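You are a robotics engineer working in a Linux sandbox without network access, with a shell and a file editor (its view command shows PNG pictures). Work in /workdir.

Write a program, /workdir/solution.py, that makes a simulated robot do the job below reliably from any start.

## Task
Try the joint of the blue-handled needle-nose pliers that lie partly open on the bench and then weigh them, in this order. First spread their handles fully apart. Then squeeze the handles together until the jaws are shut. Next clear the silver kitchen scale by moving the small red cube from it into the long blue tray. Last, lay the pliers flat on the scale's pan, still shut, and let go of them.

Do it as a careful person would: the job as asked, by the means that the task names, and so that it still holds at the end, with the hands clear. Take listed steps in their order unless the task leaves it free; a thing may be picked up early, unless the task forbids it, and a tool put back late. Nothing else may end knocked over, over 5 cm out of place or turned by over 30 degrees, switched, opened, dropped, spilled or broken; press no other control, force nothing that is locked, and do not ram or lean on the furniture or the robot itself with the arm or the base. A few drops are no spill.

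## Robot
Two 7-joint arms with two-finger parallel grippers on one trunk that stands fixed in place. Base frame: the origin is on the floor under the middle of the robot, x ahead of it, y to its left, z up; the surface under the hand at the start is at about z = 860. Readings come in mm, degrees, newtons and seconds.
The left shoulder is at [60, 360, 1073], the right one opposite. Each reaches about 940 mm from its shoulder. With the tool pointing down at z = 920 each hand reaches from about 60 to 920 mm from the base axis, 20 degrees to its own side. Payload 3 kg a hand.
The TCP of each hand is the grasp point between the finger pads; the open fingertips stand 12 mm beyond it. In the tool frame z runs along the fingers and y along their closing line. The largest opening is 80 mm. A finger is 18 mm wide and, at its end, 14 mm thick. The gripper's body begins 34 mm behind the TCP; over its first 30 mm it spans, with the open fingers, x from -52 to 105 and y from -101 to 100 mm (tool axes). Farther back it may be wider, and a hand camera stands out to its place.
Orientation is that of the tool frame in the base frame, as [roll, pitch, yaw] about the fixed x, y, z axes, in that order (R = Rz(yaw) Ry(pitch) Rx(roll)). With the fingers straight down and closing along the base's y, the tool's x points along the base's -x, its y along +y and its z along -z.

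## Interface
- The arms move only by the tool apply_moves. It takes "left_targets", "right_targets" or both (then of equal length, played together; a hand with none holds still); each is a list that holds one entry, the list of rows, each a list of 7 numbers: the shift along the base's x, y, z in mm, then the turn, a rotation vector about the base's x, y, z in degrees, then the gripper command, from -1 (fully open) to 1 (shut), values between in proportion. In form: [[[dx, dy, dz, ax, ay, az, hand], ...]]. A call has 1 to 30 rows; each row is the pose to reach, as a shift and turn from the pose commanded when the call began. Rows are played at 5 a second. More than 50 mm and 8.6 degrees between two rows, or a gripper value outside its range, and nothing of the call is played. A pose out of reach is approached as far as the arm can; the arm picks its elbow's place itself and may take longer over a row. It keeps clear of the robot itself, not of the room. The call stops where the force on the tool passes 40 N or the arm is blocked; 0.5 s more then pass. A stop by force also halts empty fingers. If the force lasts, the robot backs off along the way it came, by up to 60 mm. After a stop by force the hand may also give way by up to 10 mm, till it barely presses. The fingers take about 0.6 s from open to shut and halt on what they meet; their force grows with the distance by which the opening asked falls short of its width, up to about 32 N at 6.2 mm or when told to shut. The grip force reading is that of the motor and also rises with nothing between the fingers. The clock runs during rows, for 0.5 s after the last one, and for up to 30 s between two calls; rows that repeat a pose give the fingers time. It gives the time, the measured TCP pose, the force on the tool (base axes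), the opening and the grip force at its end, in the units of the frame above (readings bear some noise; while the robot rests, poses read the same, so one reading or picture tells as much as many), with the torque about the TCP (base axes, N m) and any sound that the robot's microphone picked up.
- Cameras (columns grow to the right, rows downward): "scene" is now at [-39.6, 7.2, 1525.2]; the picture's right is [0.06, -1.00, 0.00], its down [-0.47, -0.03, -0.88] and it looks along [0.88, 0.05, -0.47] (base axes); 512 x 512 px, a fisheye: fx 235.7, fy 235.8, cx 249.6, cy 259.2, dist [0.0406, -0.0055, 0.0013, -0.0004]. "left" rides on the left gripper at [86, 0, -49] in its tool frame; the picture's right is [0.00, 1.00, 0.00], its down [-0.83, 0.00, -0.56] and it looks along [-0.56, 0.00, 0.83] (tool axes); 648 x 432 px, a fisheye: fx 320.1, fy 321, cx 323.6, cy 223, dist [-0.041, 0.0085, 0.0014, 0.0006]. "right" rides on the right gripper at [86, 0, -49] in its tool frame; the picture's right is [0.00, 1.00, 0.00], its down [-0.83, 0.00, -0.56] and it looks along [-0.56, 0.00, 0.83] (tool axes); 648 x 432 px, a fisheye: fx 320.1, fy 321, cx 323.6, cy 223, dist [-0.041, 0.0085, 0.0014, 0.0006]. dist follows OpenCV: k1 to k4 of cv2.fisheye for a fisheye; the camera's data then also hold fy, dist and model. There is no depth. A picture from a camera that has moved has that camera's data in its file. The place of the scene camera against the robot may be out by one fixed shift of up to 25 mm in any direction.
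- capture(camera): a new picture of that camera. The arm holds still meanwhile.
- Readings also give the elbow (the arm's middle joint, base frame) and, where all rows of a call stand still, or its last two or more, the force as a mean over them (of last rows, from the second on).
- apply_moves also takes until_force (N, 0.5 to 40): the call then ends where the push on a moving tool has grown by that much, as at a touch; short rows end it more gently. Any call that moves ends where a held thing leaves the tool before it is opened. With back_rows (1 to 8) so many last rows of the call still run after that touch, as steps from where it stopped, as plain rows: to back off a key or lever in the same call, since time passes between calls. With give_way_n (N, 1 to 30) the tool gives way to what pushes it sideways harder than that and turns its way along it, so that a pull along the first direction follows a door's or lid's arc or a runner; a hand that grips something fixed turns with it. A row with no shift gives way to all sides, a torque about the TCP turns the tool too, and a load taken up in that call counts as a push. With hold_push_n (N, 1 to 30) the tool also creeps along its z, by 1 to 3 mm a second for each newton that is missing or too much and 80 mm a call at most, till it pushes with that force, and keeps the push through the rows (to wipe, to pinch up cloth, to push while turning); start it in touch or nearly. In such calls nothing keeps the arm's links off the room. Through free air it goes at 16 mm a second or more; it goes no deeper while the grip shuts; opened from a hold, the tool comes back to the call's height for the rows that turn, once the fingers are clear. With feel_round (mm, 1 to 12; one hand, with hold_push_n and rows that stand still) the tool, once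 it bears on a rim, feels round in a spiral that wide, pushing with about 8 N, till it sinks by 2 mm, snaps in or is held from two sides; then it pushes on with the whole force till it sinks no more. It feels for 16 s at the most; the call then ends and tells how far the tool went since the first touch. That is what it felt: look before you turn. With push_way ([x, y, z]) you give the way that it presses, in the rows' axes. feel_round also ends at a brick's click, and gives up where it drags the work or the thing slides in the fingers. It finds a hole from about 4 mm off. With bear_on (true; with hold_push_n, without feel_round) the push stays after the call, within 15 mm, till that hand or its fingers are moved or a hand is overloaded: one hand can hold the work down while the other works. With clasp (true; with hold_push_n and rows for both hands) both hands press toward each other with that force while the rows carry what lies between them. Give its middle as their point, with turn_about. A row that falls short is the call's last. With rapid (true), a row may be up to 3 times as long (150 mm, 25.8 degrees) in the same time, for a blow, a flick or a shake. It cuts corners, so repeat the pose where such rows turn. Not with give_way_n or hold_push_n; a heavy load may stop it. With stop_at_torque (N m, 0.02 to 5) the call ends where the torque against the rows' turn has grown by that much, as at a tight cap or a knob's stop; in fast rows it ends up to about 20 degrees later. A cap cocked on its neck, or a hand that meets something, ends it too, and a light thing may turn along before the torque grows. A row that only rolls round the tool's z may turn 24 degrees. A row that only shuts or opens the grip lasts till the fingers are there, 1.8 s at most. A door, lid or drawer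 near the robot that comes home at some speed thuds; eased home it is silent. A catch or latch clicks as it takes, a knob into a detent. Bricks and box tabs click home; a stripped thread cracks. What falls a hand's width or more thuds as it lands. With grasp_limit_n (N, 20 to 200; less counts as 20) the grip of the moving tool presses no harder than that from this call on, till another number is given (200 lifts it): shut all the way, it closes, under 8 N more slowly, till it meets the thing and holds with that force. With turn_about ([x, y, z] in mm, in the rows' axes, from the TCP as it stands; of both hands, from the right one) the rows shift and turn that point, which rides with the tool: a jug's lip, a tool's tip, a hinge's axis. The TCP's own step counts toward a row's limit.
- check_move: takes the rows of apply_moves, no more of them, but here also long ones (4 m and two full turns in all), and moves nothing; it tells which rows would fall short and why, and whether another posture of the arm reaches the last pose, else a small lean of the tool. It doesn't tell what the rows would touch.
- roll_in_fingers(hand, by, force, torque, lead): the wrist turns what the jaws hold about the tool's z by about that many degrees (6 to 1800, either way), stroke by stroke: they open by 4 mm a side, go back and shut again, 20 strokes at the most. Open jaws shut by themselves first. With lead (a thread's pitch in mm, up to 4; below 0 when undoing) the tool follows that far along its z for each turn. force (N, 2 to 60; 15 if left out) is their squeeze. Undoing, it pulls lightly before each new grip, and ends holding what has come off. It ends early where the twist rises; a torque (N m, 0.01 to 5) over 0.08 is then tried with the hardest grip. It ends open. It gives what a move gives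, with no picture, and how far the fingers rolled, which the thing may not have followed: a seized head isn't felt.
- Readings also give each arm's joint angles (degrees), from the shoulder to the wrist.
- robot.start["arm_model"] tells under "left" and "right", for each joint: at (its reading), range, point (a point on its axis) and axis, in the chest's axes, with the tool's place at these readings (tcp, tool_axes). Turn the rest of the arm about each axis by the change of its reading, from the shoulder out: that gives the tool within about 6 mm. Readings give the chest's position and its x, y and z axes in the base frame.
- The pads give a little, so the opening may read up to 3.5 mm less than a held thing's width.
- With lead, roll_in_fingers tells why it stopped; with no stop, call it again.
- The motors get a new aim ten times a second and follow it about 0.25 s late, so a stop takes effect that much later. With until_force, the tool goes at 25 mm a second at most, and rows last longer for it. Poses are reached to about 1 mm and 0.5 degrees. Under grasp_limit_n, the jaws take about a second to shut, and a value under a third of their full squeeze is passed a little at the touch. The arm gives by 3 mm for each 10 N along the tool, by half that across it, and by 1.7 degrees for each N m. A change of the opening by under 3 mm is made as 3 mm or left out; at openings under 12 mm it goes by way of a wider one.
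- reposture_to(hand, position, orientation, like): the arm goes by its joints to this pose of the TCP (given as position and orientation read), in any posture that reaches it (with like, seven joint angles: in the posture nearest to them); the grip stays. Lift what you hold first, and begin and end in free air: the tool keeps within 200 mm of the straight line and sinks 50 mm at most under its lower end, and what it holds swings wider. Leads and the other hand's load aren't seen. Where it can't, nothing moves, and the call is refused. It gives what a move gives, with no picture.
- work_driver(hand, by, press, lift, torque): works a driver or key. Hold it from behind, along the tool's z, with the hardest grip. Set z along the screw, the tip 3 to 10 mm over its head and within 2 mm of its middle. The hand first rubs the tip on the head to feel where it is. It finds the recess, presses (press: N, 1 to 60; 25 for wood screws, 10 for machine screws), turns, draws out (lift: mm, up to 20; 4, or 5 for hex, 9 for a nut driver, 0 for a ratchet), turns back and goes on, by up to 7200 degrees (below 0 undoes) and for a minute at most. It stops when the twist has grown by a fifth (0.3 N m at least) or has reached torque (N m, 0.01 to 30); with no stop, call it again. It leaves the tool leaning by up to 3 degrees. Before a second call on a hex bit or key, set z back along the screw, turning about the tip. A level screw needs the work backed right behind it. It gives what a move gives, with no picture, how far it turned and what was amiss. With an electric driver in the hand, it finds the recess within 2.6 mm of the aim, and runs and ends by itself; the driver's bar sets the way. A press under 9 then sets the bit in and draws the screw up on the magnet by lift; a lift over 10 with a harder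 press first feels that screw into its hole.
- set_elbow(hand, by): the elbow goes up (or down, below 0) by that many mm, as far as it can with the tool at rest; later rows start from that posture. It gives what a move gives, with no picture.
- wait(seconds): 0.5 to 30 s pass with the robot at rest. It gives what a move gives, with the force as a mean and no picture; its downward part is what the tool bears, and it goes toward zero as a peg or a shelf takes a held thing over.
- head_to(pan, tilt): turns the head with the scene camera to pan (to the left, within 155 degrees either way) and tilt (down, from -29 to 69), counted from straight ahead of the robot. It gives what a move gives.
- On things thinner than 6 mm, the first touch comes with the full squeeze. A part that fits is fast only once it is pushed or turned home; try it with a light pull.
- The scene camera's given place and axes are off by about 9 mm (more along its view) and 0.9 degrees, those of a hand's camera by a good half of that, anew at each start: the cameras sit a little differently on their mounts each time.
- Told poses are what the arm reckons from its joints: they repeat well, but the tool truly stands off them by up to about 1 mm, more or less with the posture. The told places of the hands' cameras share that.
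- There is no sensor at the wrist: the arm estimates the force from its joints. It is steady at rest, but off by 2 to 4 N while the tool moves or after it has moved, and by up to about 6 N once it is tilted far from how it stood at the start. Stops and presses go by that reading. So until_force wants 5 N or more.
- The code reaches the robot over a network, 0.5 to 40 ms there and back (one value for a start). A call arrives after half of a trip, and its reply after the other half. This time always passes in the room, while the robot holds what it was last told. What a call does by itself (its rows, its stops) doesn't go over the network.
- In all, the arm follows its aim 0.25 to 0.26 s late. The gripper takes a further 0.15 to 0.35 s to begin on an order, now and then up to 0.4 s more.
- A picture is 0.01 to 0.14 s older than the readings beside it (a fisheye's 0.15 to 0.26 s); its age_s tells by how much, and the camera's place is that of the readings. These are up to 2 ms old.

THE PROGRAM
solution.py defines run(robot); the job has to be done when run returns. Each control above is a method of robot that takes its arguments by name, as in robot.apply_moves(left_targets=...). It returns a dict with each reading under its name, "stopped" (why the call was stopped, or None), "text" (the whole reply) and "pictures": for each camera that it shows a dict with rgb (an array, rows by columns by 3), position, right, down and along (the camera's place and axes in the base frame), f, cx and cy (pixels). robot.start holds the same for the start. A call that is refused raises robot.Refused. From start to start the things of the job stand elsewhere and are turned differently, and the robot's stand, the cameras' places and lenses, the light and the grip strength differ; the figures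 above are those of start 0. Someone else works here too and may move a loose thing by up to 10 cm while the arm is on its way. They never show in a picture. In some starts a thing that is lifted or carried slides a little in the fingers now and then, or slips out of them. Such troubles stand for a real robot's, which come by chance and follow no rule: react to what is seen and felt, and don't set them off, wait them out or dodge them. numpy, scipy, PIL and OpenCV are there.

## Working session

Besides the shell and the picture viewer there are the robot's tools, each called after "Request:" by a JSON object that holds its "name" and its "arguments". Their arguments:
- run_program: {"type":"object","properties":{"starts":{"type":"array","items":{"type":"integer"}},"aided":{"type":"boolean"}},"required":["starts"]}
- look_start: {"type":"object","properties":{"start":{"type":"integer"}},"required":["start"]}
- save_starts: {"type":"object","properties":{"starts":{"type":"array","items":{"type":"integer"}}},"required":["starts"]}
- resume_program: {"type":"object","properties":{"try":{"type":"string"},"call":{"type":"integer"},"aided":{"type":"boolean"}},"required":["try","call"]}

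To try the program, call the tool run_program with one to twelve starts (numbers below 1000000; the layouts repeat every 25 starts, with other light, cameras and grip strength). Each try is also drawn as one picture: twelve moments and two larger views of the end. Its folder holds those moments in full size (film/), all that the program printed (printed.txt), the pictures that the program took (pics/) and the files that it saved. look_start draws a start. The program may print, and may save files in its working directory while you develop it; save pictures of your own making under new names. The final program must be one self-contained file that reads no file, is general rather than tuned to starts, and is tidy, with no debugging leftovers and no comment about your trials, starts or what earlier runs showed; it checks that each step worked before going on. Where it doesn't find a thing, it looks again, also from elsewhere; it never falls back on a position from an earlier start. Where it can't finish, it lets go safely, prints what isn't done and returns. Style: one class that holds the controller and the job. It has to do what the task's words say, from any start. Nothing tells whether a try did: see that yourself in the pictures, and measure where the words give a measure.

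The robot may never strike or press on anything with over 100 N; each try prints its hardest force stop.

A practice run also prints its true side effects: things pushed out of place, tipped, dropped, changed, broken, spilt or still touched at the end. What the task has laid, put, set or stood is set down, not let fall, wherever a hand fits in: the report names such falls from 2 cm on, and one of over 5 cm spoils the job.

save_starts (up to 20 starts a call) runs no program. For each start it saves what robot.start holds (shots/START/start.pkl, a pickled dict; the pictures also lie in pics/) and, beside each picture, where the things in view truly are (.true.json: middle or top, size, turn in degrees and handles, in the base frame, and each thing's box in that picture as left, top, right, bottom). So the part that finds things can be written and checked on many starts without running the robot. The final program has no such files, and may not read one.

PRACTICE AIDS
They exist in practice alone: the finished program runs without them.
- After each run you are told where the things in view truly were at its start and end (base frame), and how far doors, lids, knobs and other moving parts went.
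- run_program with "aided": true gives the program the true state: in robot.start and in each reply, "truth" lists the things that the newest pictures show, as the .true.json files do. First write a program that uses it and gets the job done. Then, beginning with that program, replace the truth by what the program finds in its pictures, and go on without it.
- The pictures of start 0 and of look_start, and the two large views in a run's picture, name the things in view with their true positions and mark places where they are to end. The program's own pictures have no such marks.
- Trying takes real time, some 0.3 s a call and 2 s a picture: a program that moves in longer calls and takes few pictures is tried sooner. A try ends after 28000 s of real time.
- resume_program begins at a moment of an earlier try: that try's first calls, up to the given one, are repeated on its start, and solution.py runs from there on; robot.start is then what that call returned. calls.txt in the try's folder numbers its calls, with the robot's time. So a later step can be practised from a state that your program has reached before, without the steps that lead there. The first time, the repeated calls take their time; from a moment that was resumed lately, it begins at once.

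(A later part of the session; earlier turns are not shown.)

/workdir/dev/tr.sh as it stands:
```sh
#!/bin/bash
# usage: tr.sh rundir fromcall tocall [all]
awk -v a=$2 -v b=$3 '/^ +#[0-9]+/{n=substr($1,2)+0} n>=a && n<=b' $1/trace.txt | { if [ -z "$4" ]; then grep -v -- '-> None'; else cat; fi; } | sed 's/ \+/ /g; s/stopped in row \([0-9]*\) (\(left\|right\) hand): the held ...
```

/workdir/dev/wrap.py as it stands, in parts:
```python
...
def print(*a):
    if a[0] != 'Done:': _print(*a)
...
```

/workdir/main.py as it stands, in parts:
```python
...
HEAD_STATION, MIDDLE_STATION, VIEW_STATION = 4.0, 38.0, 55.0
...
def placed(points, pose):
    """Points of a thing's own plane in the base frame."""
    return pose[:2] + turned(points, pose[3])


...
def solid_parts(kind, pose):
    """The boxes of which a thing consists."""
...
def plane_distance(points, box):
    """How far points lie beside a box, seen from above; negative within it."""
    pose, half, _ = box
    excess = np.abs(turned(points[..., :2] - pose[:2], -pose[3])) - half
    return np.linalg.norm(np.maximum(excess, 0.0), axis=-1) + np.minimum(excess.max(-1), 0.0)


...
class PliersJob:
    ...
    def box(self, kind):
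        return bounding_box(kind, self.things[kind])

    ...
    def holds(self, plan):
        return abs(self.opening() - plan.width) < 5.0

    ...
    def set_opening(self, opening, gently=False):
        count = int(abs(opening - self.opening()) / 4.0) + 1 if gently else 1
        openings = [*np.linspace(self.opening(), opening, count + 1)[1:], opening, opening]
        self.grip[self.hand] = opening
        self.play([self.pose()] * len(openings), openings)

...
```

```bash
cd /workdir && dev/tr.sh runs/015_start4 78 143 | cut -c1-190 | grep -v '^> \(look_at\|survey\|release\|take\)' | head -120
```

```text
 #78 t112.4 9r [648.0 -78.7 958.5] [179.9 0.1 -160.0] F[-1.9 2.0 -0.6] op80.0 gf0.0 P[ 712 -56 860 -160 0 0 0] C[ 641 -222 864 85]
 tray 1 True [ 698 -236.5 859.4 165.6] err [-1 2.5 -0.6 0.6] 0.80/1.00
 pliers 1 True [711.7 -55.6 859.4 200.2 0.4 -0 -0 ] err [-0.3 0.4 -0.6 0.2 0.4 -0 -0 ] 1.00/1.00
 cube 1 True [ 639.7 -221.4 862.4 -94.4] err [-1.3 0.6 -1.6 0.6] 1.00/1.00
 gone scale False 0.26/1.00
 plan weighing_plans 0.2s cost 2.5 grasp [707.9 -56.9 872.9 380.2 0 0 ] op 36 w 14.5 goal [774 141.3 877.4 225.2 0 0 0 ] rel [771.2 138.4 890.9 405.2 0 0 ]
> transfer ['pliers']
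 #81 t114.3 3r [707.5 -56.2 933.1] [-179.8 -0.1 -159.8] F[-2.1 0.5 -0.4] op35.9 gf0.0 P[ 767 -44 860 -123 3.9 0 0 ] C[ 641 -222 864 85]
 #82 t117.2 12r [708.3 -57.2 903.0] [179.8 0.2 -159.8] F[-0.6 0.6 0.3] op35.9 gf0.0 P[ 767 -44 860 -123 3.9 0 0 ] C[ 641 -222 864 85]
 gone pliers True 0.97/-0.01
> back_off []
 #84 t119.4 8r [708.1 -57.0 973.3] [179.8 0.2 -159.8] F[-0.9 -0.2 -2.0] op35.9 gf0.0 P[ 767 -44 860 -123 3.9 0 0 ] C[ 641 -222 864 85]
 #85 t121.5 8r [640.2 0.1 1200.5] [-179.9 -0.3 -179.9] F[-1.4 0.3 0.3] op79.6 gf0.1 P[ 767 -44 860 -123 3.9 0 0 ] C[ 641 -222 864 85]
 scale 1 True [746.6 132 859.4 90.6] err [-3.4 2 -0.6 0.6] 0.99/0.93
 tray 1 True [ 699 -233.6 859.4 165.8] err [-0 5.4 -0.6 0.8] 0.95/1.00
 pliers 1 False [711.7 -55.6 859.4 200.2 0.4 -0 -0 ] err [-55.3 -11.6 -0.6 -36.9 -3.5 -0 -0 ] 1.00/-0.04
 pliers 1 True [767.7 -41.1 859.4 237.8 4.2 -0 -0 ] err [ 0.7 2.9 -0.6 0.7 0.3 -0 -0 ] 1.00/1.00
 cube 1 True [ 640.9 -218.8 862.4 -95.7] err [-0.1 3.2 -1.6 -0.7] 1.00/1.00
< back_off False
 #87 t125.0 9r [711.4 -79.7 958.4] [-180.0 -0.4 -179.9] F[-1.5 -0.3 -0.1] op79.6 gf0.0 P[ 767 -44 860 -123 3.9 0 0 ] C[ 641 -222 864 85]
 tray 1 True [ 699.2 -232.6 859.4 165.8] err [ 0.2 6.4 -0.6 0.8] 0.63/1.00
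 pliers 1 True [765.7 -43.1 859.4 237.6 4 -0 -0 ] err [-1.3 0.9 -0.6 0.6 0.1 -0 -0 ] 1.00/1.00
 cube 1 True [ 639.6 -220.1 862.4 -95 ] err [-1.4 1.9 -1.6 -0 ] 1.00/1.00
 gone scale False 0.79/1.00
< weigh_pliers False
> weigh_pliers []
 plan weighing_plans 0.0s NONE
> move_pliers_aside []
 plan relocation_plans 0.6s cost 21.4 grasp [710.8 -83.6 875.2 49.4 0 -6 ] op 27 w 10.4 goal [717.7 -43.1 859.4 237.6 4 0 0 ] rel [662.8 -83.6 875.6 49.4 0 -6 ]
 #90 t127.9 9r [707.7 -87.4 960.3] [180.0 0.2 -130.6] F[-1.4 0.4 0.5] op79.6 gf0.1 P[ 767 -44 860 -123 3.9 0 0 ] C[ 641 -222 864 85]
 pliers 1 True [769.6 -42.2 859.4 237.6 4.6 -0 0 ] err [ 2.6 1.8 -0.6 0.5 0.7 -0 0 ] 1.00/1.00
 gone scale False 0.34/1.00
 gone tray False 0.32/0.87
 plan relocation_plans 0.5s cost 18.4 grasp [714.4 -82.4 875.2 49 0 -6 ] op 27 w 10.4 goal [721.6 -42.2 859.4 237.6 4.6 0 0 ] rel [666.4 -82.4 875.6 49 0 -6 ]
> transfer ['pliers']
 #93 t129.7 2r [714.2 -81.7 934.5] [-174.0 0.2 -131.1] F[0.0 0.9 -0.8] op27.7 gf0.1 P[ 767 -44 860 -123 3.9 0 0 ] C[ 641 -222 864 85]
 #94 t132.4 11r [714.5 -82.6 905.5] [-173.8 -0.2 -131.1] F[-0.4 -0.2 -0.5] op27.7 gf0.1 P[ 767 -44 860 -123 3.9 0 0 ] C[ 641 -222 864 85]
 gone pliers False 0.74/0.99
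 #96 t135.4 12r [714.9 -82.4 875.2] [-174.0 0.2 -130.6] F[-1.0 -1.2 0.8] op27.7 gf0.0 P[ 767 -44 860 -123 3.9 0 0 ] C[ 641 -222 864 85]
 #97 t137.5 7r [715.2 -82.4 875.3] [-174.5 0.0 -130.7] F[-1.5 -0.6 0.2] op10.1 gf21.4 LEFT@7 P[ 768 -44 860 -121.5 3 0 0 ] C[ 641 -222 864 85]
 #98 t138.6 3r [715.2 -82.4 875.3] [-174.5 0.0 -130.7] F[-1.5 -0.6 0.3] op10.1 gf21.4 P[ 768 -44 860 -121.5 3 0 0 ] C[ 641 -222 864 85]
 #99 t139.5 2r [714.4 -82.8 883.5] [-174.1 0.2 -131.2] F[-0.3 -0.7 -2.0] op10.1 gf22.1 P[ 767 -45 868 -122.5 3 0 0 ] C[ 641 -222 864 85]
 held [767 -43.1 868.6 239.3 3.8 -1.1 -0.1] exp [769.7 -42.9 867.7 237.4 4.6 -0 0 ] true [ 767 -45 868 -122.5 3 0 0 ] sag 1.1 0.36/0.96
 #101 t140.8 3r [690.8 -82.3 883.1] [-173.9 -0.3 -130.6] F[1.4 -0.4 -2.3] op10.1 gf21.7 P[ 743 -44 867 -121.5 3 1 0 ] C[ 641 -222 864 85]
 held [742.6 -40.4 868.1 241 4 -1.4 1.3] exp [745.7 -41.8 867.3 238 4.6 -0 0 ] true [ 743 -44 867 -121.5 3 1 0 ] sag 2.5 0.36/0.96
 #103 t142.3 4r [665.9 -81.8 882.6] [-174.0 0.1 -131.1] F[0.5 1.1 -0.8] op10.1 gf21.7 P[ 719 -44 867 -122.5 3 0 0 ] C[ 641 -222 864 85]
 held [718.8 -40.5 867.4 240.3 4.2 -1.4 1.5] exp [721.2 -41.8 866.8 237.5 4.6 -0 0 ] true [ 719 -44 867 -122.5 3 0 0 ] sag 2.7 0.36/0.94
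 #105 t144.0 5r [666.0 -81.7 875.5] [-174.0 0.1 -131.1] F[-1.6 0.9 1.7] op10.1 gf21.4 TOUCH@5 P[ 719 -44 860 -122.5 3 0 0 ] C[ 641 -222 864 85]
 #106 t145.9 6r [666.0 -81.6 875.5] [-174.0 0.1 -131.2] F[-2.0 1.2 1.8] op24.2 gf0.0 P[ 719 -44 860 -122.5 3 0 0 ] C[ 641 -222 864 85]
 #107 t148.1 8r [665.9 -81.6 945.7] [-174.0 0.1 -131.1] F[-3.1 1.9 0.6] op24.2 gf0.1 P[ 719 -44 860 -122.5 3 0 0 ] C[ 641 -222 864 85]
 #108 t150.6 10r [639.3 0.5 1199.7] [-179.9 0.0 -180.0] F[0.4 -0.3 0.2] op80.0 gf0.1 P[ 719 -44 860 -122.5 3 0 0 ] C[ 641 -222 864 85]
 scale 1 True [748.9 131.4 859.4 90.2] err [-1.1 1.4 -0.6 0.2] 0.98/0.94
 tray 1 True [ 699.4 -234.7 859.4 165.5] err [ 0.4 4.3 -0.6 0.5] 0.95/1.00
 pliers 1 True [720.2 -42.1 859.4 238 3.5 -0 -0 ] err [ 1.2 1.9 -0.6 0.5 0.5 -0 -0 ] 1.00/1.00
 cube 1 True [ 641.8 -219.6 862.4 -94.3] err [ 0.8 2.4 -1.6 0.7] 1.00/1.00
 #110 t153.1 9r [676.6 -89.2 958.8] [-180.0 0.0 -180.0] F[-1.9 0.4 -0.5] op80.0 gf0.1 P[ 719 -44 860 -122.5 3 0 0 ] C[ 641 -222 864 85]
 tray 1 True [ 699.5 -234.3 859.4 165.5] err [ 0.5 4.7 -0.6 0.5] 0.60/1.00
 pliers 1 True [718.8 -42.1 859.4 238.2 3.5 -0 -0 ] err [-0.2 1.9 -0.6 0.7 0.5 -0 -0 ] 1.00/1.00
 cube 1 True [ 640.6 -221.1 862.4 -94.1] err [-0.4 0.9 -1.6 0.9] 1.00/0.99
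 gone scale False 0.72/1.00
< move_pliers_aside None
 plan weighing_plans 0.2s cost 4.8 grasp [716.7 -45.5 872.9 418.2 0 0 ] op 36 w 14.5 goal [775.7 140.4 877.4 225.2 0 0 0 ] rel [772.9 137.6 890.9 405.2 0 0 ]
 #113 t155.9 10r [682.4 -101.2 959.8] [179.9 0.0 -121.9] F[-1.5 0.8 0.6] op80.0 gf0.0 P[ 719 -44 860 -122.5 3 0 0 ] C[ 641 -222 864 85]
 tray 1 True [ 698.6 -239.9 859.4 165.3] err [-0.4 -0.9 -0.6 0.3] 0.36/1.00
 pliers 1 True [719.4 -41.9 859.4 238.1 3.6 -0 0 ] err [ 0.4 2.1 -0.6 0.6 0.6 -0 0 ] 1.00/1.00
 gone scale False 0.48/1.00
 plan weighing_plans 0.2s cost 1.3 grasp [717.3 -45.3 872.9 418.1 0 0 ] op 36 w 14.5 goal [775.7 140.4 877.4 225.2 0 0 0 ] rel [772.9 137.6 890.9 405.2 0 0 ]
> transfer ['pliers']
 #116 t157.4 4r [717.3 -45.3 932.7] [179.8 0.0 -121.9] F[-1.6 2.5 0.6] op37.1 gf0.0 P[ 719 -44 860 -122.5 3 0 0 ] C[ 641 -222 864 85]
 #117 t160.2 11r [717.5 -45.5 903.7] [-179.7 0.2 -121.9] F[-1.9 0.5 1.7] op37.1 gf0.1 P[ 719 -44 860 -122.5 3 0 0 ] C[ 641 -222 864 85]
 gone pliers False 0.98/0.98
 #119 t163.2 12r [717.0 -45.3 872.8] [179.8 0.0 -122.0] F[-0.4 -1.2 -0.9] op37.1 gf0.0 P[ 719 -44 860 -122.5 3 0 0 ] C[ 641 -222 864 85]
 #120 t166.2 8r [717.0 -45.3 872.7] [179.9 -0.1 -121.9] F[-1.3 -0.9 -2.1] op14.8 gf19.8 P[ 718 -45 860 -122 -0 0 0] C[ 641 -222 864 85]
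 #121 t167.3 3r [717.0 -45.2 872.7] [179.8 -0.1 -121.9] F[-1.5 -0.8 -2.0] op14.8 gf18.8 P[ 718 -45 860 -122 -0 0 0] C[ 641 -222 864 85]
 #122 t168.7 4r [717.9 -45.6 905.7] [179.8 -0.1 -121.9] F[0.5 -0.8 -3.1] op14.8 gf19.1 P[ 719 -45 893 -122 -0 0 0] C[ 641 -222 864 85]
 held [ 719.8 -43.5 892.4 -121.6 1.6 -0.3 -1.2] exp [ 720 -42.2 892.2 -121.9 3.6 -0 0 ] true [ 719 -45 893 -122 -0 0 0] sag 0.9 0.74/1.00
 #124 t170.3 5r [728.4 -8.4 906.1] [-179.9 0.2 -124.4] F[-1.3 -1.4 -1.7] op14.8 gf19.3 P[ 729 -8 893 -124 -0 0 0] C[ 641 -222 864 85]
 held [ 730.3 -6.7 893.1 -124.1 1.6 -0.9 -1.3] exp [ 730.7 -5.1 892.6 -124.4 3.6 -0 0 ] true [ 729 -8 893 -124 -0 0 0] sag 1.7 0.74/1.00
 #126 t172.0 5r [739.4 27.9 905.1] [-179.8 0.0 -127.2] F[-2.2 -0.2 -2.3] op14.8 gf18.5 P[ 740 28 892 -127 -0 0 0] C[ 641 -222 864 85]
 held [ 741.3 29.1 892.4 -126.8 1.6 -0.8 -1.6] exp [ 741.8 31.1 891.6 -127.2 3.6 -0 0 ] true [ 740 28 892 -127 -0 0 0] sag 1.5 0.73/1.00
 #128 t173.7 5r [750.5 64.4 906.5] [180.0 -0.3 -129.5] F[-1.6 1.4 -2.0] op14.8 gf18.6 P[ 752 65 894 -130 -0 0 0] C[ 641 -222 864 85]
 held [ 751.8 64.4 895.2 -129.2 1.3 -1.1 -1.7] exp [ 753 67.5 893 -129.5 3.6 -0 0 ] true [ 752 65 894 -130 -0 0 0] sag 0.7 0.72/1.00
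 #130 t175.4 5r [761.6 100.7 905.9] [180.0 -0.1 -132.4] F[-1.7 -0.7 -1.7] op14.8 gf18.8 P[ 763 101 893 -132 -0 0 0] C[ 641 -222 864 85]
 held [ 763.4 101.1 893.8 -131.9 1.3 -0.8 -2.5] exp [ 764.3 103.7 892.4 -132.4 3.6 -0 0 ] true [ 763 101 893 -132 -0 0 0] sag 1.4 0.72/1.00
 #132 t177.1 5r [773.3 138.0 905.9] [180.0 0.1 -134.7] F[-0.6 -0.5 -0.9] op14.8 gf19.0 P[ 774 139 893 -135 -0 0 0] C[ 641 -222 864 85]
 held [ 774.8 138.1 894.3 -134 1.8 -1.5 -3.9] exp [ 776.1 140.8 892.4 -134.7 3.6 -0 0 ] true [ 774 139 893 -135 -0 0 0] sag 2.8 0.72/1.00
 gone scale False 0.28/0.99
 #135 t179.4 7r [773.7 138.0 890.8] [180.0 0.0 -134.7] F[-0.5 1.5 2.4] op14.8 gf19.2 TOUCH@7 P[ 775 138 878 -135 -0 0 0] C[ 641 -222 864 85]
 #136 t181.3 6r [773.7 138.1 890.7] [180.0 0.0 -134.7] F[-0.6 1.4 2.2] op28.9 gf0.1 P[ 775 138 878 -135 0 0 0] C[ 641 -222 864 85]
 #137 t183.5 8r [773.4 138.5 960.4] [180.0 0.0 -134.7] F[-2.0 0.4 -0.6] op28.9 gf0.1 P[ 775 138 878 -135 0 0 0] C[ 641 -222 864 85]
 #138 t186.0 10r [640.0 -0.1 1201.0] [179.9 -0.2 179.8] F[-1.0 1.7 -1.5] op79.6 gf0.1 P[ 775 138 878 -135 0 0 0] C[ 641 -222 864 85]
 scale 1 True [746.3 131.6 859.4 90.5] err [-3.7 1.6 -0.6 0.5] 0.86/0.93
 tray 1 True [ 698.6 -234.9 859.4 165.8] err [-0.4 4.1 -0.6 0.8] 0.95/1.00
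 pliers 1 True [ 774.8 141.4 877.4 -134.6 0.5 0 -0 ] err [-0.2 3.4 -0.6 0.4 0.5 0 -0 ] 1.00/1.00
 cube 1 True [ 641 -220 862.4 -95.4] err [-0 2 -1.6 -0.4] 1.00/1.00
 #140 t188.5 9r [722.2 102.6 976.7] [180.0 0.0 179.9] F[-0.6 -0.1 -2.0] op79.6 gf0.0 P[ 775 138 878 -135 0 0 0] C[ 641 -222 864 85]
 scale 1 True [747.3 132 859.4 90.6] err [-2.7 2 -0.6 0.6] 0.66/0.99
 pliers 1 True [ 775.4 140.1 877.4 -134.6 0.7 -0 0 ] err [ 0.4 2.1 -0.6 0.4 0.7 -0 0 ] 1.00/1.00
 gone tray False 0.17/0.96
< weigh_pliers True
> check_result []
 #142 t191.0 9r [639.3 -0.9 1200.1] [180.0 0.1 179.9] F[-0.4 0.1 0.0] op79.6 gf0.1 P[ 775 138 878 -135 0 0 0] C[ 641 -222 864 85]
 scale 1 True [746.9 130.9 859.4 90.4] err [-3.1 0.9 -0.6 0.4] 0.86/0.93
 tray 1 True [ 698.5 -235.2 859.4 165.7] err [-0.5 3.8 -0.6 0.7] 0.95/1.00
 pliers 1 True [ 775.6 141.2 877.4 -134.5 0.5 0 -0 ] err [ 0.6 3.2 -0.6 0.5 0.5 0 -0 ] 1.00/1.00
 cube 1 True [ 641 -220.3 862.4 -95.5] err [-0 1.7 -1.6 -0.5] 1.00/1.00
< check_result True
```

```bash
cd /workdir && python - <<'E'
import re,glob,numpy as np
# joint errors of accepted pliers fits with true joint ~0, by camera height
near=[];far=[]
for f in glob.glob('runs/01[015]_*/trace.txt'):
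    z=0
    for l in open(f):
        m=re.match(r'\s*#\d+ t\S+ \d+r \[(.*?)\]',l)
        if m: z=float(m[1].split(',')[2])
        m=re.match(r'\s*pliers \d True \[(.*?)\] err \[(.*?)\]',l)
        if m:
            p=np.array(m[1].split(),float); e=np.array(m[2].split(),float)
            if abs(p[4]-e[4])<0.3: (far if z>1100 else near).append(p[4])
for a in (near,far): print(len(a),np.percentile(a,[0,5,50,95,99,100]))
E
cat > dev/inject.py <<'E'


# ---- injected drops (development only)
INJECT = 'pliers'
class Dev(Dev):
    dropped = False; carrying = None
    def carry(s, plan, kind, onto):
        s.carrying = (plan, kind, onto)
        try: return super().carry(plan, kind, onto)
        finally: s.carrying = None
    def sag(s, kind, gripped):
        plan, kind, onto = s.carrying
        seed = int(abs(s.robot.start['left_position'][0] * 10 + s.robot.start['right_position'][1] * 10))
        if not s.dropped and kind == INJECT and onto:
            if kind == 'pliers':
                d = plane_distance(placed([MIDDLE_STATION, 0.0], s.things[kind]), s.box('scale')); limit = (45, 25, 5, -15)[seed % 4]
            else:
                d = min(plane_distance(s.things[kind], b) for b in solid_parts('tray', s.things['tray']) + solid_parts('pliers', s.things['pliers'])); limit = 18
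            if d < limit:
                s.dropped = True; s.set_opening(min(plan.width + 20, 80)); s.set_opening(0.0)
                print('  injected', kind, round(float(d)), s.robot.n, s.robot.T.get(kind))
        return super().sag(kind, gripped) if s.holds(plan) else 0.0
E
cat main.py dev/wrap.py dev/inject.py > solution.py; python -c "import solution"
```

```text
119 [0.    0.2   0.7   1.3   1.482 1.6  ]
64 [0.2   0.3   0.5   0.7   0.874 1.   ]
```

Request:
{"name": "run_program", "arguments": {"starts": [25,31,38,26,43,40], "aided": true}}

```text
start 25: the program ran to its end; ended at 179 s after 130 calls; force stops 0; side effects: none; picture: runs/016_start25/film.png
truly, at the start (base frame, mm): pliers handle middle [715.0, 46.0, 865.0], turned to 11.6 degrees (shut 0.0, open 30.0); test cube middle [712.0, 270.0, 893.0], turned 34.0 degrees; parts tray top [720.0, -115.0, 863.0], turned 180.0 degrees; needle-nose pliers middle [736.0, 21.0, 865.0], turned -152.0 degrees; kitchen scale pan top [700.0, 212.0, 878.0], turned 180.0 degrees; kitchen scale tare button middle [645.0, 316.0, 879.0], slid to -0.0 (shut 0.0, open 2.0); parts tray middle [720.0, -115.0, 872.0], turned 180.0 degrees; kitchen scale middle [700.0, 230.0, 869.0], turned 180.0 degrees; hex driver middle [829.0, 430.0, 866.0], turned 180.0 degrees; failed print middle [830.0, -281.0, 871.0], turned 180.0 degrees; ball bearing middle [830.0, 530.0, 863.0], turned 180.0 degrees; dryer dial middle [891.0, -200.0, 887.0], turned to -50.0 degrees (shut -50.0, open 50.0); failed print middle [850.0, 0.0, 871.0], turned 180.0 degrees
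truly, at the end (base frame, mm): pliers handle middle [683.0, 222.0, 883.0], turned to 0.0 degrees (shut 0.0, open 30.0); test cube middle [656.0, -114.0, 879.0], turned 34.0 degrees; parts tray top [720.0, -115.0, 863.0], turned 180.0 degrees; needle-nose pliers middle [707.0, 212.0, 883.0], turned -135.0 degrees; kitchen scale pan top [700.0, 212.0, 878.0], turned 180.0 degrees; meter dial middle [464.0, -755.0, 1038.0], turned to 0.0 degrees (shut -60.0, open 60.0); parts tray middle [720.0, -115.0, 872.0], turned 180.0 degrees; multimeter middle [464.0, -776.0, 1022.0], turned 178.0 degrees; failed print middle [850.0, 0.0, 871.0], turned 180.0 degrees; plain carton middle [479.0, -767.0, 971.0], turned -140.0 degrees; kitchen scale middle [700.0, 230.0, 869.0], turned 180.0 degrees; stickered carton middle [448.0, -747.0, 929.0], turned -173.0 degrees; plastic case middle [522.0, -735.0, 878.0], turned -168.0 degrees; dryer dial middle [891.0, -200.0, 887.0], turned to -50.0 degrees (shut -50.0, open 50.0); kitchen scale tare button middle [645.0, 316.0, 879.0], slid to -0.0 (shut 0.0, open 2.0)
truly, parts that move: pliers handle turns from 0 (shut) to 30 (open) degrees: 11.6 at the start, -0 to 30 on the way, 0 at the end; kitchen scale tare button slides from 0 (shut) to 2 (open) mm: -0 at the start, -0 to -0 on the way, -0 at the end; dryer dial turns from -50 (shut) to 50 (open) degrees: -50 at the start, -50 to -50 on the way, -50 at the end; meter dial turns from -60 (shut) to 60 (open) degrees: 0 at the start, 0 to 0 on the way, 0 at the end; top tool cabinet drawer slides from 0 (shut) to 375 (open) mm: 0 at the start, 0 to 0 on the way, 0 at the end; dryer start button slides from 0 (shut) to 3 (open) mm: -0 at the start, -0 to -0 on the way, -0 at the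 end
  spread_handles True 23
  squeeze_handles True 50
  clear_scale True 78
  injected pliers -21 97 [ 735.  163.  878. -142.    0.    0.    0.]
  weigh_pliers False 104
  weigh_pliers True 128

start 31: the program ran to its end; ended at 365 s after 241 calls; force stops 0; side effects: none; picture: runs/016_start31/film.png
truly, at the start (base frame, mm): pliers handle middle [659.0, -35.0, 865.0], turned to 11.6 degrees (shut 0.0, open 30.0); test cube middle [778.0, 238.0, 893.0], turned 166.0 degrees; parts tray top [770.0, -165.0, 863.0], turned -180.0 degrees; needle-nose pliers middle [663.0, -2.0, 865.0], turned -18.0 degrees; kitchen scale pan top [750.0, 162.0, 878.0], turned -180.0 degrees; kitchen scale tare button middle [695.0, 266.0, 879.0], slid to -0.0 (shut 0.0, open 2.0); kitchen scale middle [750.0, 180.0, 869.0], turned -180.0 degrees; parts tray middle [770.0, -165.0, 872.0], turned -180.0 degrees; exhaust switch middle [687.0, -679.0, 1174.0], turned to -12.0 degrees (shut -12.0, open 12.0); bay light switch middle [687.0, -679.0, 1256.0], turned to 12.0 degrees (shut -12.0, open 12.0); failed print middle [881.0, -330.0, 871.0], turned -180.0 degrees; hex driver middle [878.0, 380.0, 866.0], turned 180.0 degrees
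truly, at the end (base frame, mm): pliers handle middle [766.0, 159.0, 883.0], turned to 0.0 degrees (shut 0.0, open 30.0); test cube middle [709.0, -165.0, 879.0], turned -164.0 degrees; parts tray top [770.0, -165.0, 863.0], turned 180.0 degrees; needle-nose pliers middle [741.0, 170.0, 883.0], turned 43.0 degrees; kitchen scale pan top [750.0, 162.0, 878.0], turned 180.0 degrees; kitchen scale middle [750.0, 180.0, 869.0], turned 180.0 degrees; parts tray middle [770.0, -165.0, 872.0], turned 180.0 degrees; meter dial middle [514.0, -805.0, 1038.0], turned to 0.0 degrees (shut -60.0, open 60.0); kitchen scale tare button middle [695.0, 266.0, 879.0], slid to -0.0 (shut 0.0, open 2.0); failed print middle [900.0, -50.0, 871.0], turned 180.0 degrees; multimeter middle [515.0, -826.0, 1022.0], turned 178.0 degrees; plain carton middle [529.0, -817.0, 971.0], turned -140.0 degrees
truly, parts that move: pliers handle turns from 0 (shut) to 30 (open) degrees: 11.6 at the start, -0 to 30 on the way, 0 at the end; kitchen scale tare button slides from 0 (shut) to 2 (open) mm: -0 at the start, -0 to -0 on the way, -0 at the end; exhaust switch turns from -12 (shut) to 12 (open) degrees: -12 at the start, -12 to -12 on the way, -12 at the end; bay light switch turns from -12 (shut) to 12 (open) degrees: 12 at the start, 12 to 12 on the way, 12 at the end; meter dial turns from -60 (shut) to 60 (open) degrees: 0 at the start, 0 to 0 on the way, 0 at the end; dryer dial turns from -50 (shut) to 50 (open) degrees: -50 at the start, -50 to -50 on the way, -50 at the end; top tool cabinet drawer slides from 0 (shut) to 375 (open) mm: 0 at the start, 0 to 0 on the way, 0 at the end; dryer start button slides from 0 (shut) to 3 (open) mm: -0 at the start, -0 to -0 on the way, -0 at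 the end
  spread_handles True 23
  squeeze_handles True 50
  back_off False 60
  clear_scale False 60
  clear_scale False 76
  ! 91 the held thing left the tool; 
  clear_scale False 95
  ! 106 the held thing left the tool; 
  clear_scale False 110
  ! 121 the held thing left the tool; 
  clear_scale False 125
  ! 136 the held thing left the tool; 
  clear_scale False 140
  clear_scale True 163
  injected pliers 15 181 [661.  46. 860.  -9.   0.   0.   0.]
  weigh_pliers False 188
  move_pliers_aside None 211
  weigh_pliers True 239

start 38: the program ran to its end; ended at 250 s after 171 calls; force stops 0; side effects: none; picture: runs/016_start38/film.png
truly, at the start (base frame, mm): pliers handle middle [734.0, -70.0, 865.0], turned to 11.6 degrees (shut 0.0, open 30.0); test cube middle [691.0, 139.0, 893.0], turned -92.0 degrees; parts tray top [721.0, -226.0, 863.0], turned 12.0 degrees; needle-nose pliers middle [728.0, -37.0, 865.0], turned -2.0 degrees; kitchen scale pan top [750.0, 112.0, 878.0], turned 180.0 degrees; parts tray middle [721.0, -226.0, 872.0], turned 12.0 degrees; kitchen scale tare button middle [695.0, 216.0, 879.0], slid to -0.0 (shut 0.0, open 2.0); kitchen scale middle [750.0, 130.0, 869.0], turned 180.0 degrees; failed print middle [880.0, -381.0, 871.0], turned 180.0 degrees; dryer dial middle [941.0, -300.0, 887.0], turned to -50.0 degrees (shut -50.0, open 50.0); failed print middle [900.0, -100.0, 871.0], turned 180.0 degrees; fresh desiccant sachet middle [880.0, -490.0, 868.0]; hex driver middle [879.0, 330.0, 866.0], turned 180.0 degrees; dryer start button middle [969.0, -470.0, 912.0], slid to -0.0 (shut 0.0, open 3.0)
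truly, at the end (base frame, mm): pliers handle middle [769.0, 109.0, 883.0], turned to 0.0 degrees (shut 0.0, open 30.0); test cube middle [657.0, -237.0, 879.0], turned -152.0 degrees; parts tray top [721.0, -226.0, 863.0], turned 12.0 degrees; needle-nose pliers middle [744.0, 119.0, 883.0], turned 45.0 degrees; kitchen scale pan top [750.0, 112.0, 878.0], turned 180.0 degrees; kitchen scale middle [750.0, 130.0, 869.0], turned 180.0 degrees; kitchen scale tare button middle [695.0, 216.0, 879.0], slid to -0.0 (shut 0.0, open 2.0); parts tray middle [721.0, -226.0, 872.0], turned 12.0 degrees; failed print middle [900.0, -100.0, 871.0], turned 180.0 degrees
truly, parts that move: pliers handle turns from 0 (shut) to 30 (open) degrees: 11.6 at the start, -0 to 30 on the way, 0 at the end; kitchen scale tare button slides from 0 (shut) to 2 (open) mm: -0 at the start, -0 to -0 on the way, -0 at the end; dryer dial turns from -50 (shut) to 50 (open) degrees: -50 at the start, -50 to -50 on the way, -50 at the end; dryer start button slides from 0 (shut) to 3 (open) mm: -0 at the start, -0 to -0 on the way, -0 at the end; top tool cabinet drawer slides from 0 (shut) to 375 (open) mm: 0 at the start, 0 to 0 on the way, 0 at the end; second tool cabinet drawer slides from 0 (shut) to 375 (open) mm: 0 at the start, 0 to 0 on the way, 0 at the end
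  spread_handles True 23
  squeeze_handles True 50
  clear_scale True 77
  back_off False 87
  weigh_pliers False 89
  injected pliers 12 106 [682. -19. 863.  22.  -0.  27.   0.]
  weigh_pliers False 113
  move_pliers_aside None 139
  weigh_pliers True 169

start 26: the program ran to its end; ended at 187 s after 132 calls; force stops 0; side effects: none; picture: runs/016_start26/film.png
truly, at the start (base frame, mm): pliers handle middle [754.0, -19.0, 865.0], turned to 11.6 degrees (shut 0.0, open 30.0); test cube middle [838.0, 132.0, 893.0], turned -80.0 degrees; parts tray top [795.0, -221.0, 863.0], turned -178.0 degrees; needle-nose pliers middle [773.0, -46.0, 865.0], turned -156.0 degrees; kitchen scale pan top [800.0, 162.0, 878.0], turned 180.0 degrees; kitchen scale tare button middle [745.0, 266.0, 879.0], slid to -0.0 (shut 0.0, open 2.0); kitchen scale middle [800.0, 180.0, 869.0], turned 180.0 degrees; parts tray middle [795.0, -221.0, 872.0], turned -178.0 degrees
truly, at the end (base frame, mm): pliers handle middle [781.0, 177.0, 883.0], turned to 0.0 degrees (shut 0.0, open 30.0); test cube middle [675.0, -228.0, 879.0], turned -109.0 degrees; parts tray top [795.0, -221.0, 863.0], turned -177.0 degrees; needle-nose pliers middle [805.0, 167.0, 883.0], turned -135.0 degrees; kitchen scale pan top [800.0, 162.0, 878.0], turned 180.0 degrees; kitchen scale middle [800.0, 180.0, 869.0], turned 180.0 degrees; meter dial middle [564.0, -805.0, 1038.0], turned to 0.0 degrees (shut -60.0, open 60.0); parts tray middle [795.0, -221.0, 872.0], turned -177.0 degrees; kitchen scale tare button middle [745.0, 266.0, 879.0], slid to -0.0 (shut 0.0, open 2.0); multimeter middle [565.0, -826.0, 1022.0], turned 178.0 degrees
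truly, parts that move: pliers handle turns from 0 (shut) to 30 (open) degrees: 11.6 at the start, -0 to 30 on the way, 0 at the end; kitchen scale tare button slides from 0 (shut) to 2 (open) mm: -0 at the start, -0 to -0 on the way, -0 at the end; exhaust switch turns from -12 (shut) to 12 (open) degrees: -12 at the start, -12 to -12 on the way, -12 at the end; meter dial turns from -60 (shut) to 60 (open) degrees: 0 at the start, 0 to 0 on the way, 0 at the end; dryer dial turns from -50 (shut) to 50 (open) degrees: -50 at the start, -50 to -50 on the way, -50 at the end; top tool cabinet drawer slides from 0 (shut) to 375 (open) mm: 0 at the start, 0 to 0 on the way, 0 at the end; second tool cabinet drawer slides from 0 (shut) to 375 (open) mm: 0 at the start, 0 to 0 on the way, 0 at the end; dryer start button slides from 0 (shut) to 3 (open) mm: -0 at the start, -0 to -0 on the way, -0 at the end
  spread_handles True 23
  squeeze_handles True 50
  clear_scale True 78
  injected pliers -14 97 [ 812.    91.   885.  -143.2    0.4   17.     0. ]
  weigh_pliers False 104
  weigh_pliers True 130

start 43: the program ran to its end; ended at 184 s after 127 calls; force stops 0; side effects: none; picture: runs/016_start43/film.png
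truly, at the start (base frame, mm): pliers handle middle [659.0, -56.0, 865.0], turned to 11.6 degrees (shut 0.0, open 30.0); test cube middle [730.0, 65.0, 893.0], turned 161.0 degrees; parts tray top [770.0, -215.0, 863.0], turned -180.0 degrees; needle-nose pliers middle [689.0, -73.0, 865.0], turned -131.0 degrees; kitchen scale pan top [750.0, 112.0, 878.0], turned 180.0 degrees; kitchen scale tare button middle [695.0, 216.0, 879.0], slid to -0.0 (shut 0.0, open 2.0); kitchen scale middle [750.0, 130.0, 869.0], turned 180.0 degrees; hex driver middle [878.0, 330.0, 866.0], turned 180.0 degrees; parts tray middle [770.0, -215.0, 872.0], turned -180.0 degrees; ball bearing middle [880.0, 430.0, 863.0], turned -180.0 degrees; exhaust switch middle [687.0, -729.0, 1174.0], turned to -12.0 degrees (shut -12.0, open 12.0); bay light switch middle [687.0, -729.0, 1256.0], turned to 12.0 degrees (shut -12.0, open 12.0); ball bearing middle [880.0, 470.0, 863.0], turned -180.0 degrees
truly, at the end (base frame, mm): pliers handle middle [733.0, 117.0, 883.0], turned to 0.0 degrees (shut 0.0, open 30.0); test cube middle [682.0, -215.0, 879.0], turned 131.0 degrees; parts tray top [770.0, -215.0, 863.0], turned -180.0 degrees; needle-nose pliers middle [758.0, 107.0, 883.0], turned -135.0 degrees; kitchen scale pan top [750.0, 112.0, 878.0], turned -180.0 degrees; kitchen scale middle [750.0, 130.0, 869.0], turned -180.0 degrees; exhaust switch middle [687.0, -729.0, 1174.0], turned to -12.0 degrees (shut -12.0, open 12.0); kitchen scale tare button middle [695.0, 216.0, 879.0], slid to -0.0 (shut 0.0, open 2.0); parts tray middle [770.0, -215.0, 872.0], turned -180.0 degrees; failed print middle [900.0, -100.0, 871.0], turned 180.0 degrees
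truly, parts that move: pliers handle turns from 0 (shut) to 30 (open) degrees: 11.6 at the start, -0 to 30 on the way, 0 at the end; kitchen scale tare button slides from 0 (shut) to 2 (open) mm: -0 at the start, -0 to -0 on the way, -0 at the end; exhaust switch turns from -12 (shut) to 12 (open) degrees: -12 at the start, -12 to -12 on the way, -12 at the end; bay light switch turns from -12 (shut) to 12 (open) degrees: 12 at the start, 12 to 12 on the way, 12 at the end; dryer dial turns from -50 (shut) to 50 (open) degrees: -50 at the start, -50 to -50 on the way, -50 at the end; top tool cabinet drawer slides from 0 (shut) to 375 (open) mm: 0 at the start, 0 to 0 on the way, 0 at the end; second tool cabinet drawer slides from 0 (shut) to 375 (open) mm: 0 at the start, 0 to 0 on the way, 0 at the end; dryer start button slides from 0 (shut) to 3 (open) mm: -0 at the start, -0 to -0 on the way, -0 at the end
  spread_handles True 23
  squeeze_handles True 50
  clear_scale True 75
  injected pliers -20 94 [ 743.   68.  878. -135.    0.    0.    0.]
  weigh_pliers False 101
  weigh_pliers True 125

start 40: the program ran to its end; ended at 301 s after 211 calls; force stops 0; side effects: test cube tipped; picture: runs/016_start40/film.png
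truly, at the start (base frame, mm): pliers handle middle [640.0, -2.0, 865.0], turned to 11.6 degrees (shut 0.0, open 30.0); test cube middle [798.0, 175.0, 893.0], turned -96.0 degrees; parts tray top [711.0, -188.0, 863.0], turned -15.0 degrees; needle-nose pliers middle [649.0, -35.0, 865.0], turned -175.0 degrees; kitchen scale pan top [750.0, 162.0, 878.0], turned -180.0 degrees; kitchen scale tare button middle [695.0, 266.0, 879.0], slid to -0.0 (shut 0.0, open 2.0); kitchen scale middle [750.0, 180.0, 869.0], turned -180.0 degrees; parts tray middle [711.0, -188.0, 872.0], turned -15.0 degrees; hex driver middle [878.0, 380.0, 866.0], turned 180.0 degrees; ball bearing middle [880.0, 480.0, 863.0], turned -180.0 degrees; failed print middle [900.0, -50.0, 871.0], turned 180.0 degrees; ball bearing middle [880.0, 520.0, 863.0], turned -180.0 degrees
truly, at the end (base frame, mm): pliers handle middle [735.0, 166.0, 883.0], turned to 0.0 degrees (shut 0.0, open 30.0); test cube middle [624.0, -163.0, 879.0], turned -13.0 degrees; parts tray top [711.0, -188.0, 863.0], turned -14.0 degrees; needle-nose pliers middle [759.0, 156.0, 883.0], turned -135.0 degrees; kitchen scale pan top [750.0, 162.0, 878.0], turned -180.0 degrees; parts tray middle [711.0, -188.0, 872.0], turned -14.0 degrees; kitchen scale middle [750.0, 180.0, 869.0], turned -180.0 degrees; meter dial middle [514.0, -805.0, 1038.0], turned to 0.0 degrees (shut -60.0, open 60.0); kitchen scale tare button middle [695.0, 266.0, 879.0], slid to -0.0 (shut 0.0, open 2.0); failed print middle [900.0, -50.0, 871.0], turned 180.0 degrees; multimeter middle [515.0, -826.0, 1022.0], turned 178.0 degrees; plain carton middle [529.0, -817.0, 971.0], turned -140.0 degrees
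truly, parts that move: pliers handle turns from 0 (shut) to 30 (open) degrees: 11.6 at the start, 0 to 30 on the way, 0 at the end; kitchen scale tare button slides from 0 (shut) to 2 (open) mm: -0 at the start, -0 to -0 on the way, -0 at the end; meter dial turns from -60 (shut) to 60 (open) degrees: 0 at the start, 0 to 0 on the way, 0 at the end; dryer dial turns from -50 (shut) to 50 (open) degrees: -50 at the start, -50 to -50 on the way, -50 at the end; top tool cabinet drawer slides from 0 (shut) to 375 (open) mm: 0 at the start, 0 to 0 on the way, 0 at the end; second tool cabinet drawer slides from 0 (shut) to 375 (open) mm: 0 at the start, 0 to 0 on the way, 0 at the end
  back_off False 17
  spread_handles False 17
  move_pliers_aside None 40
  spread_handles True 56
  squeeze_handles True 83
  ! 101 the held thing left the tool; 
  clear_scale False 105
  ! 118 the held thing left the tool; 
  clear_scale False 122
  clear_scale True 145
  injected pliers 8 162 [ 762.   74.  879. -144.   -0.   13.    0.]
  weigh_pliers False 169
  back_off False 181
  weigh_pliers False 183
  weigh_pliers True 209
```

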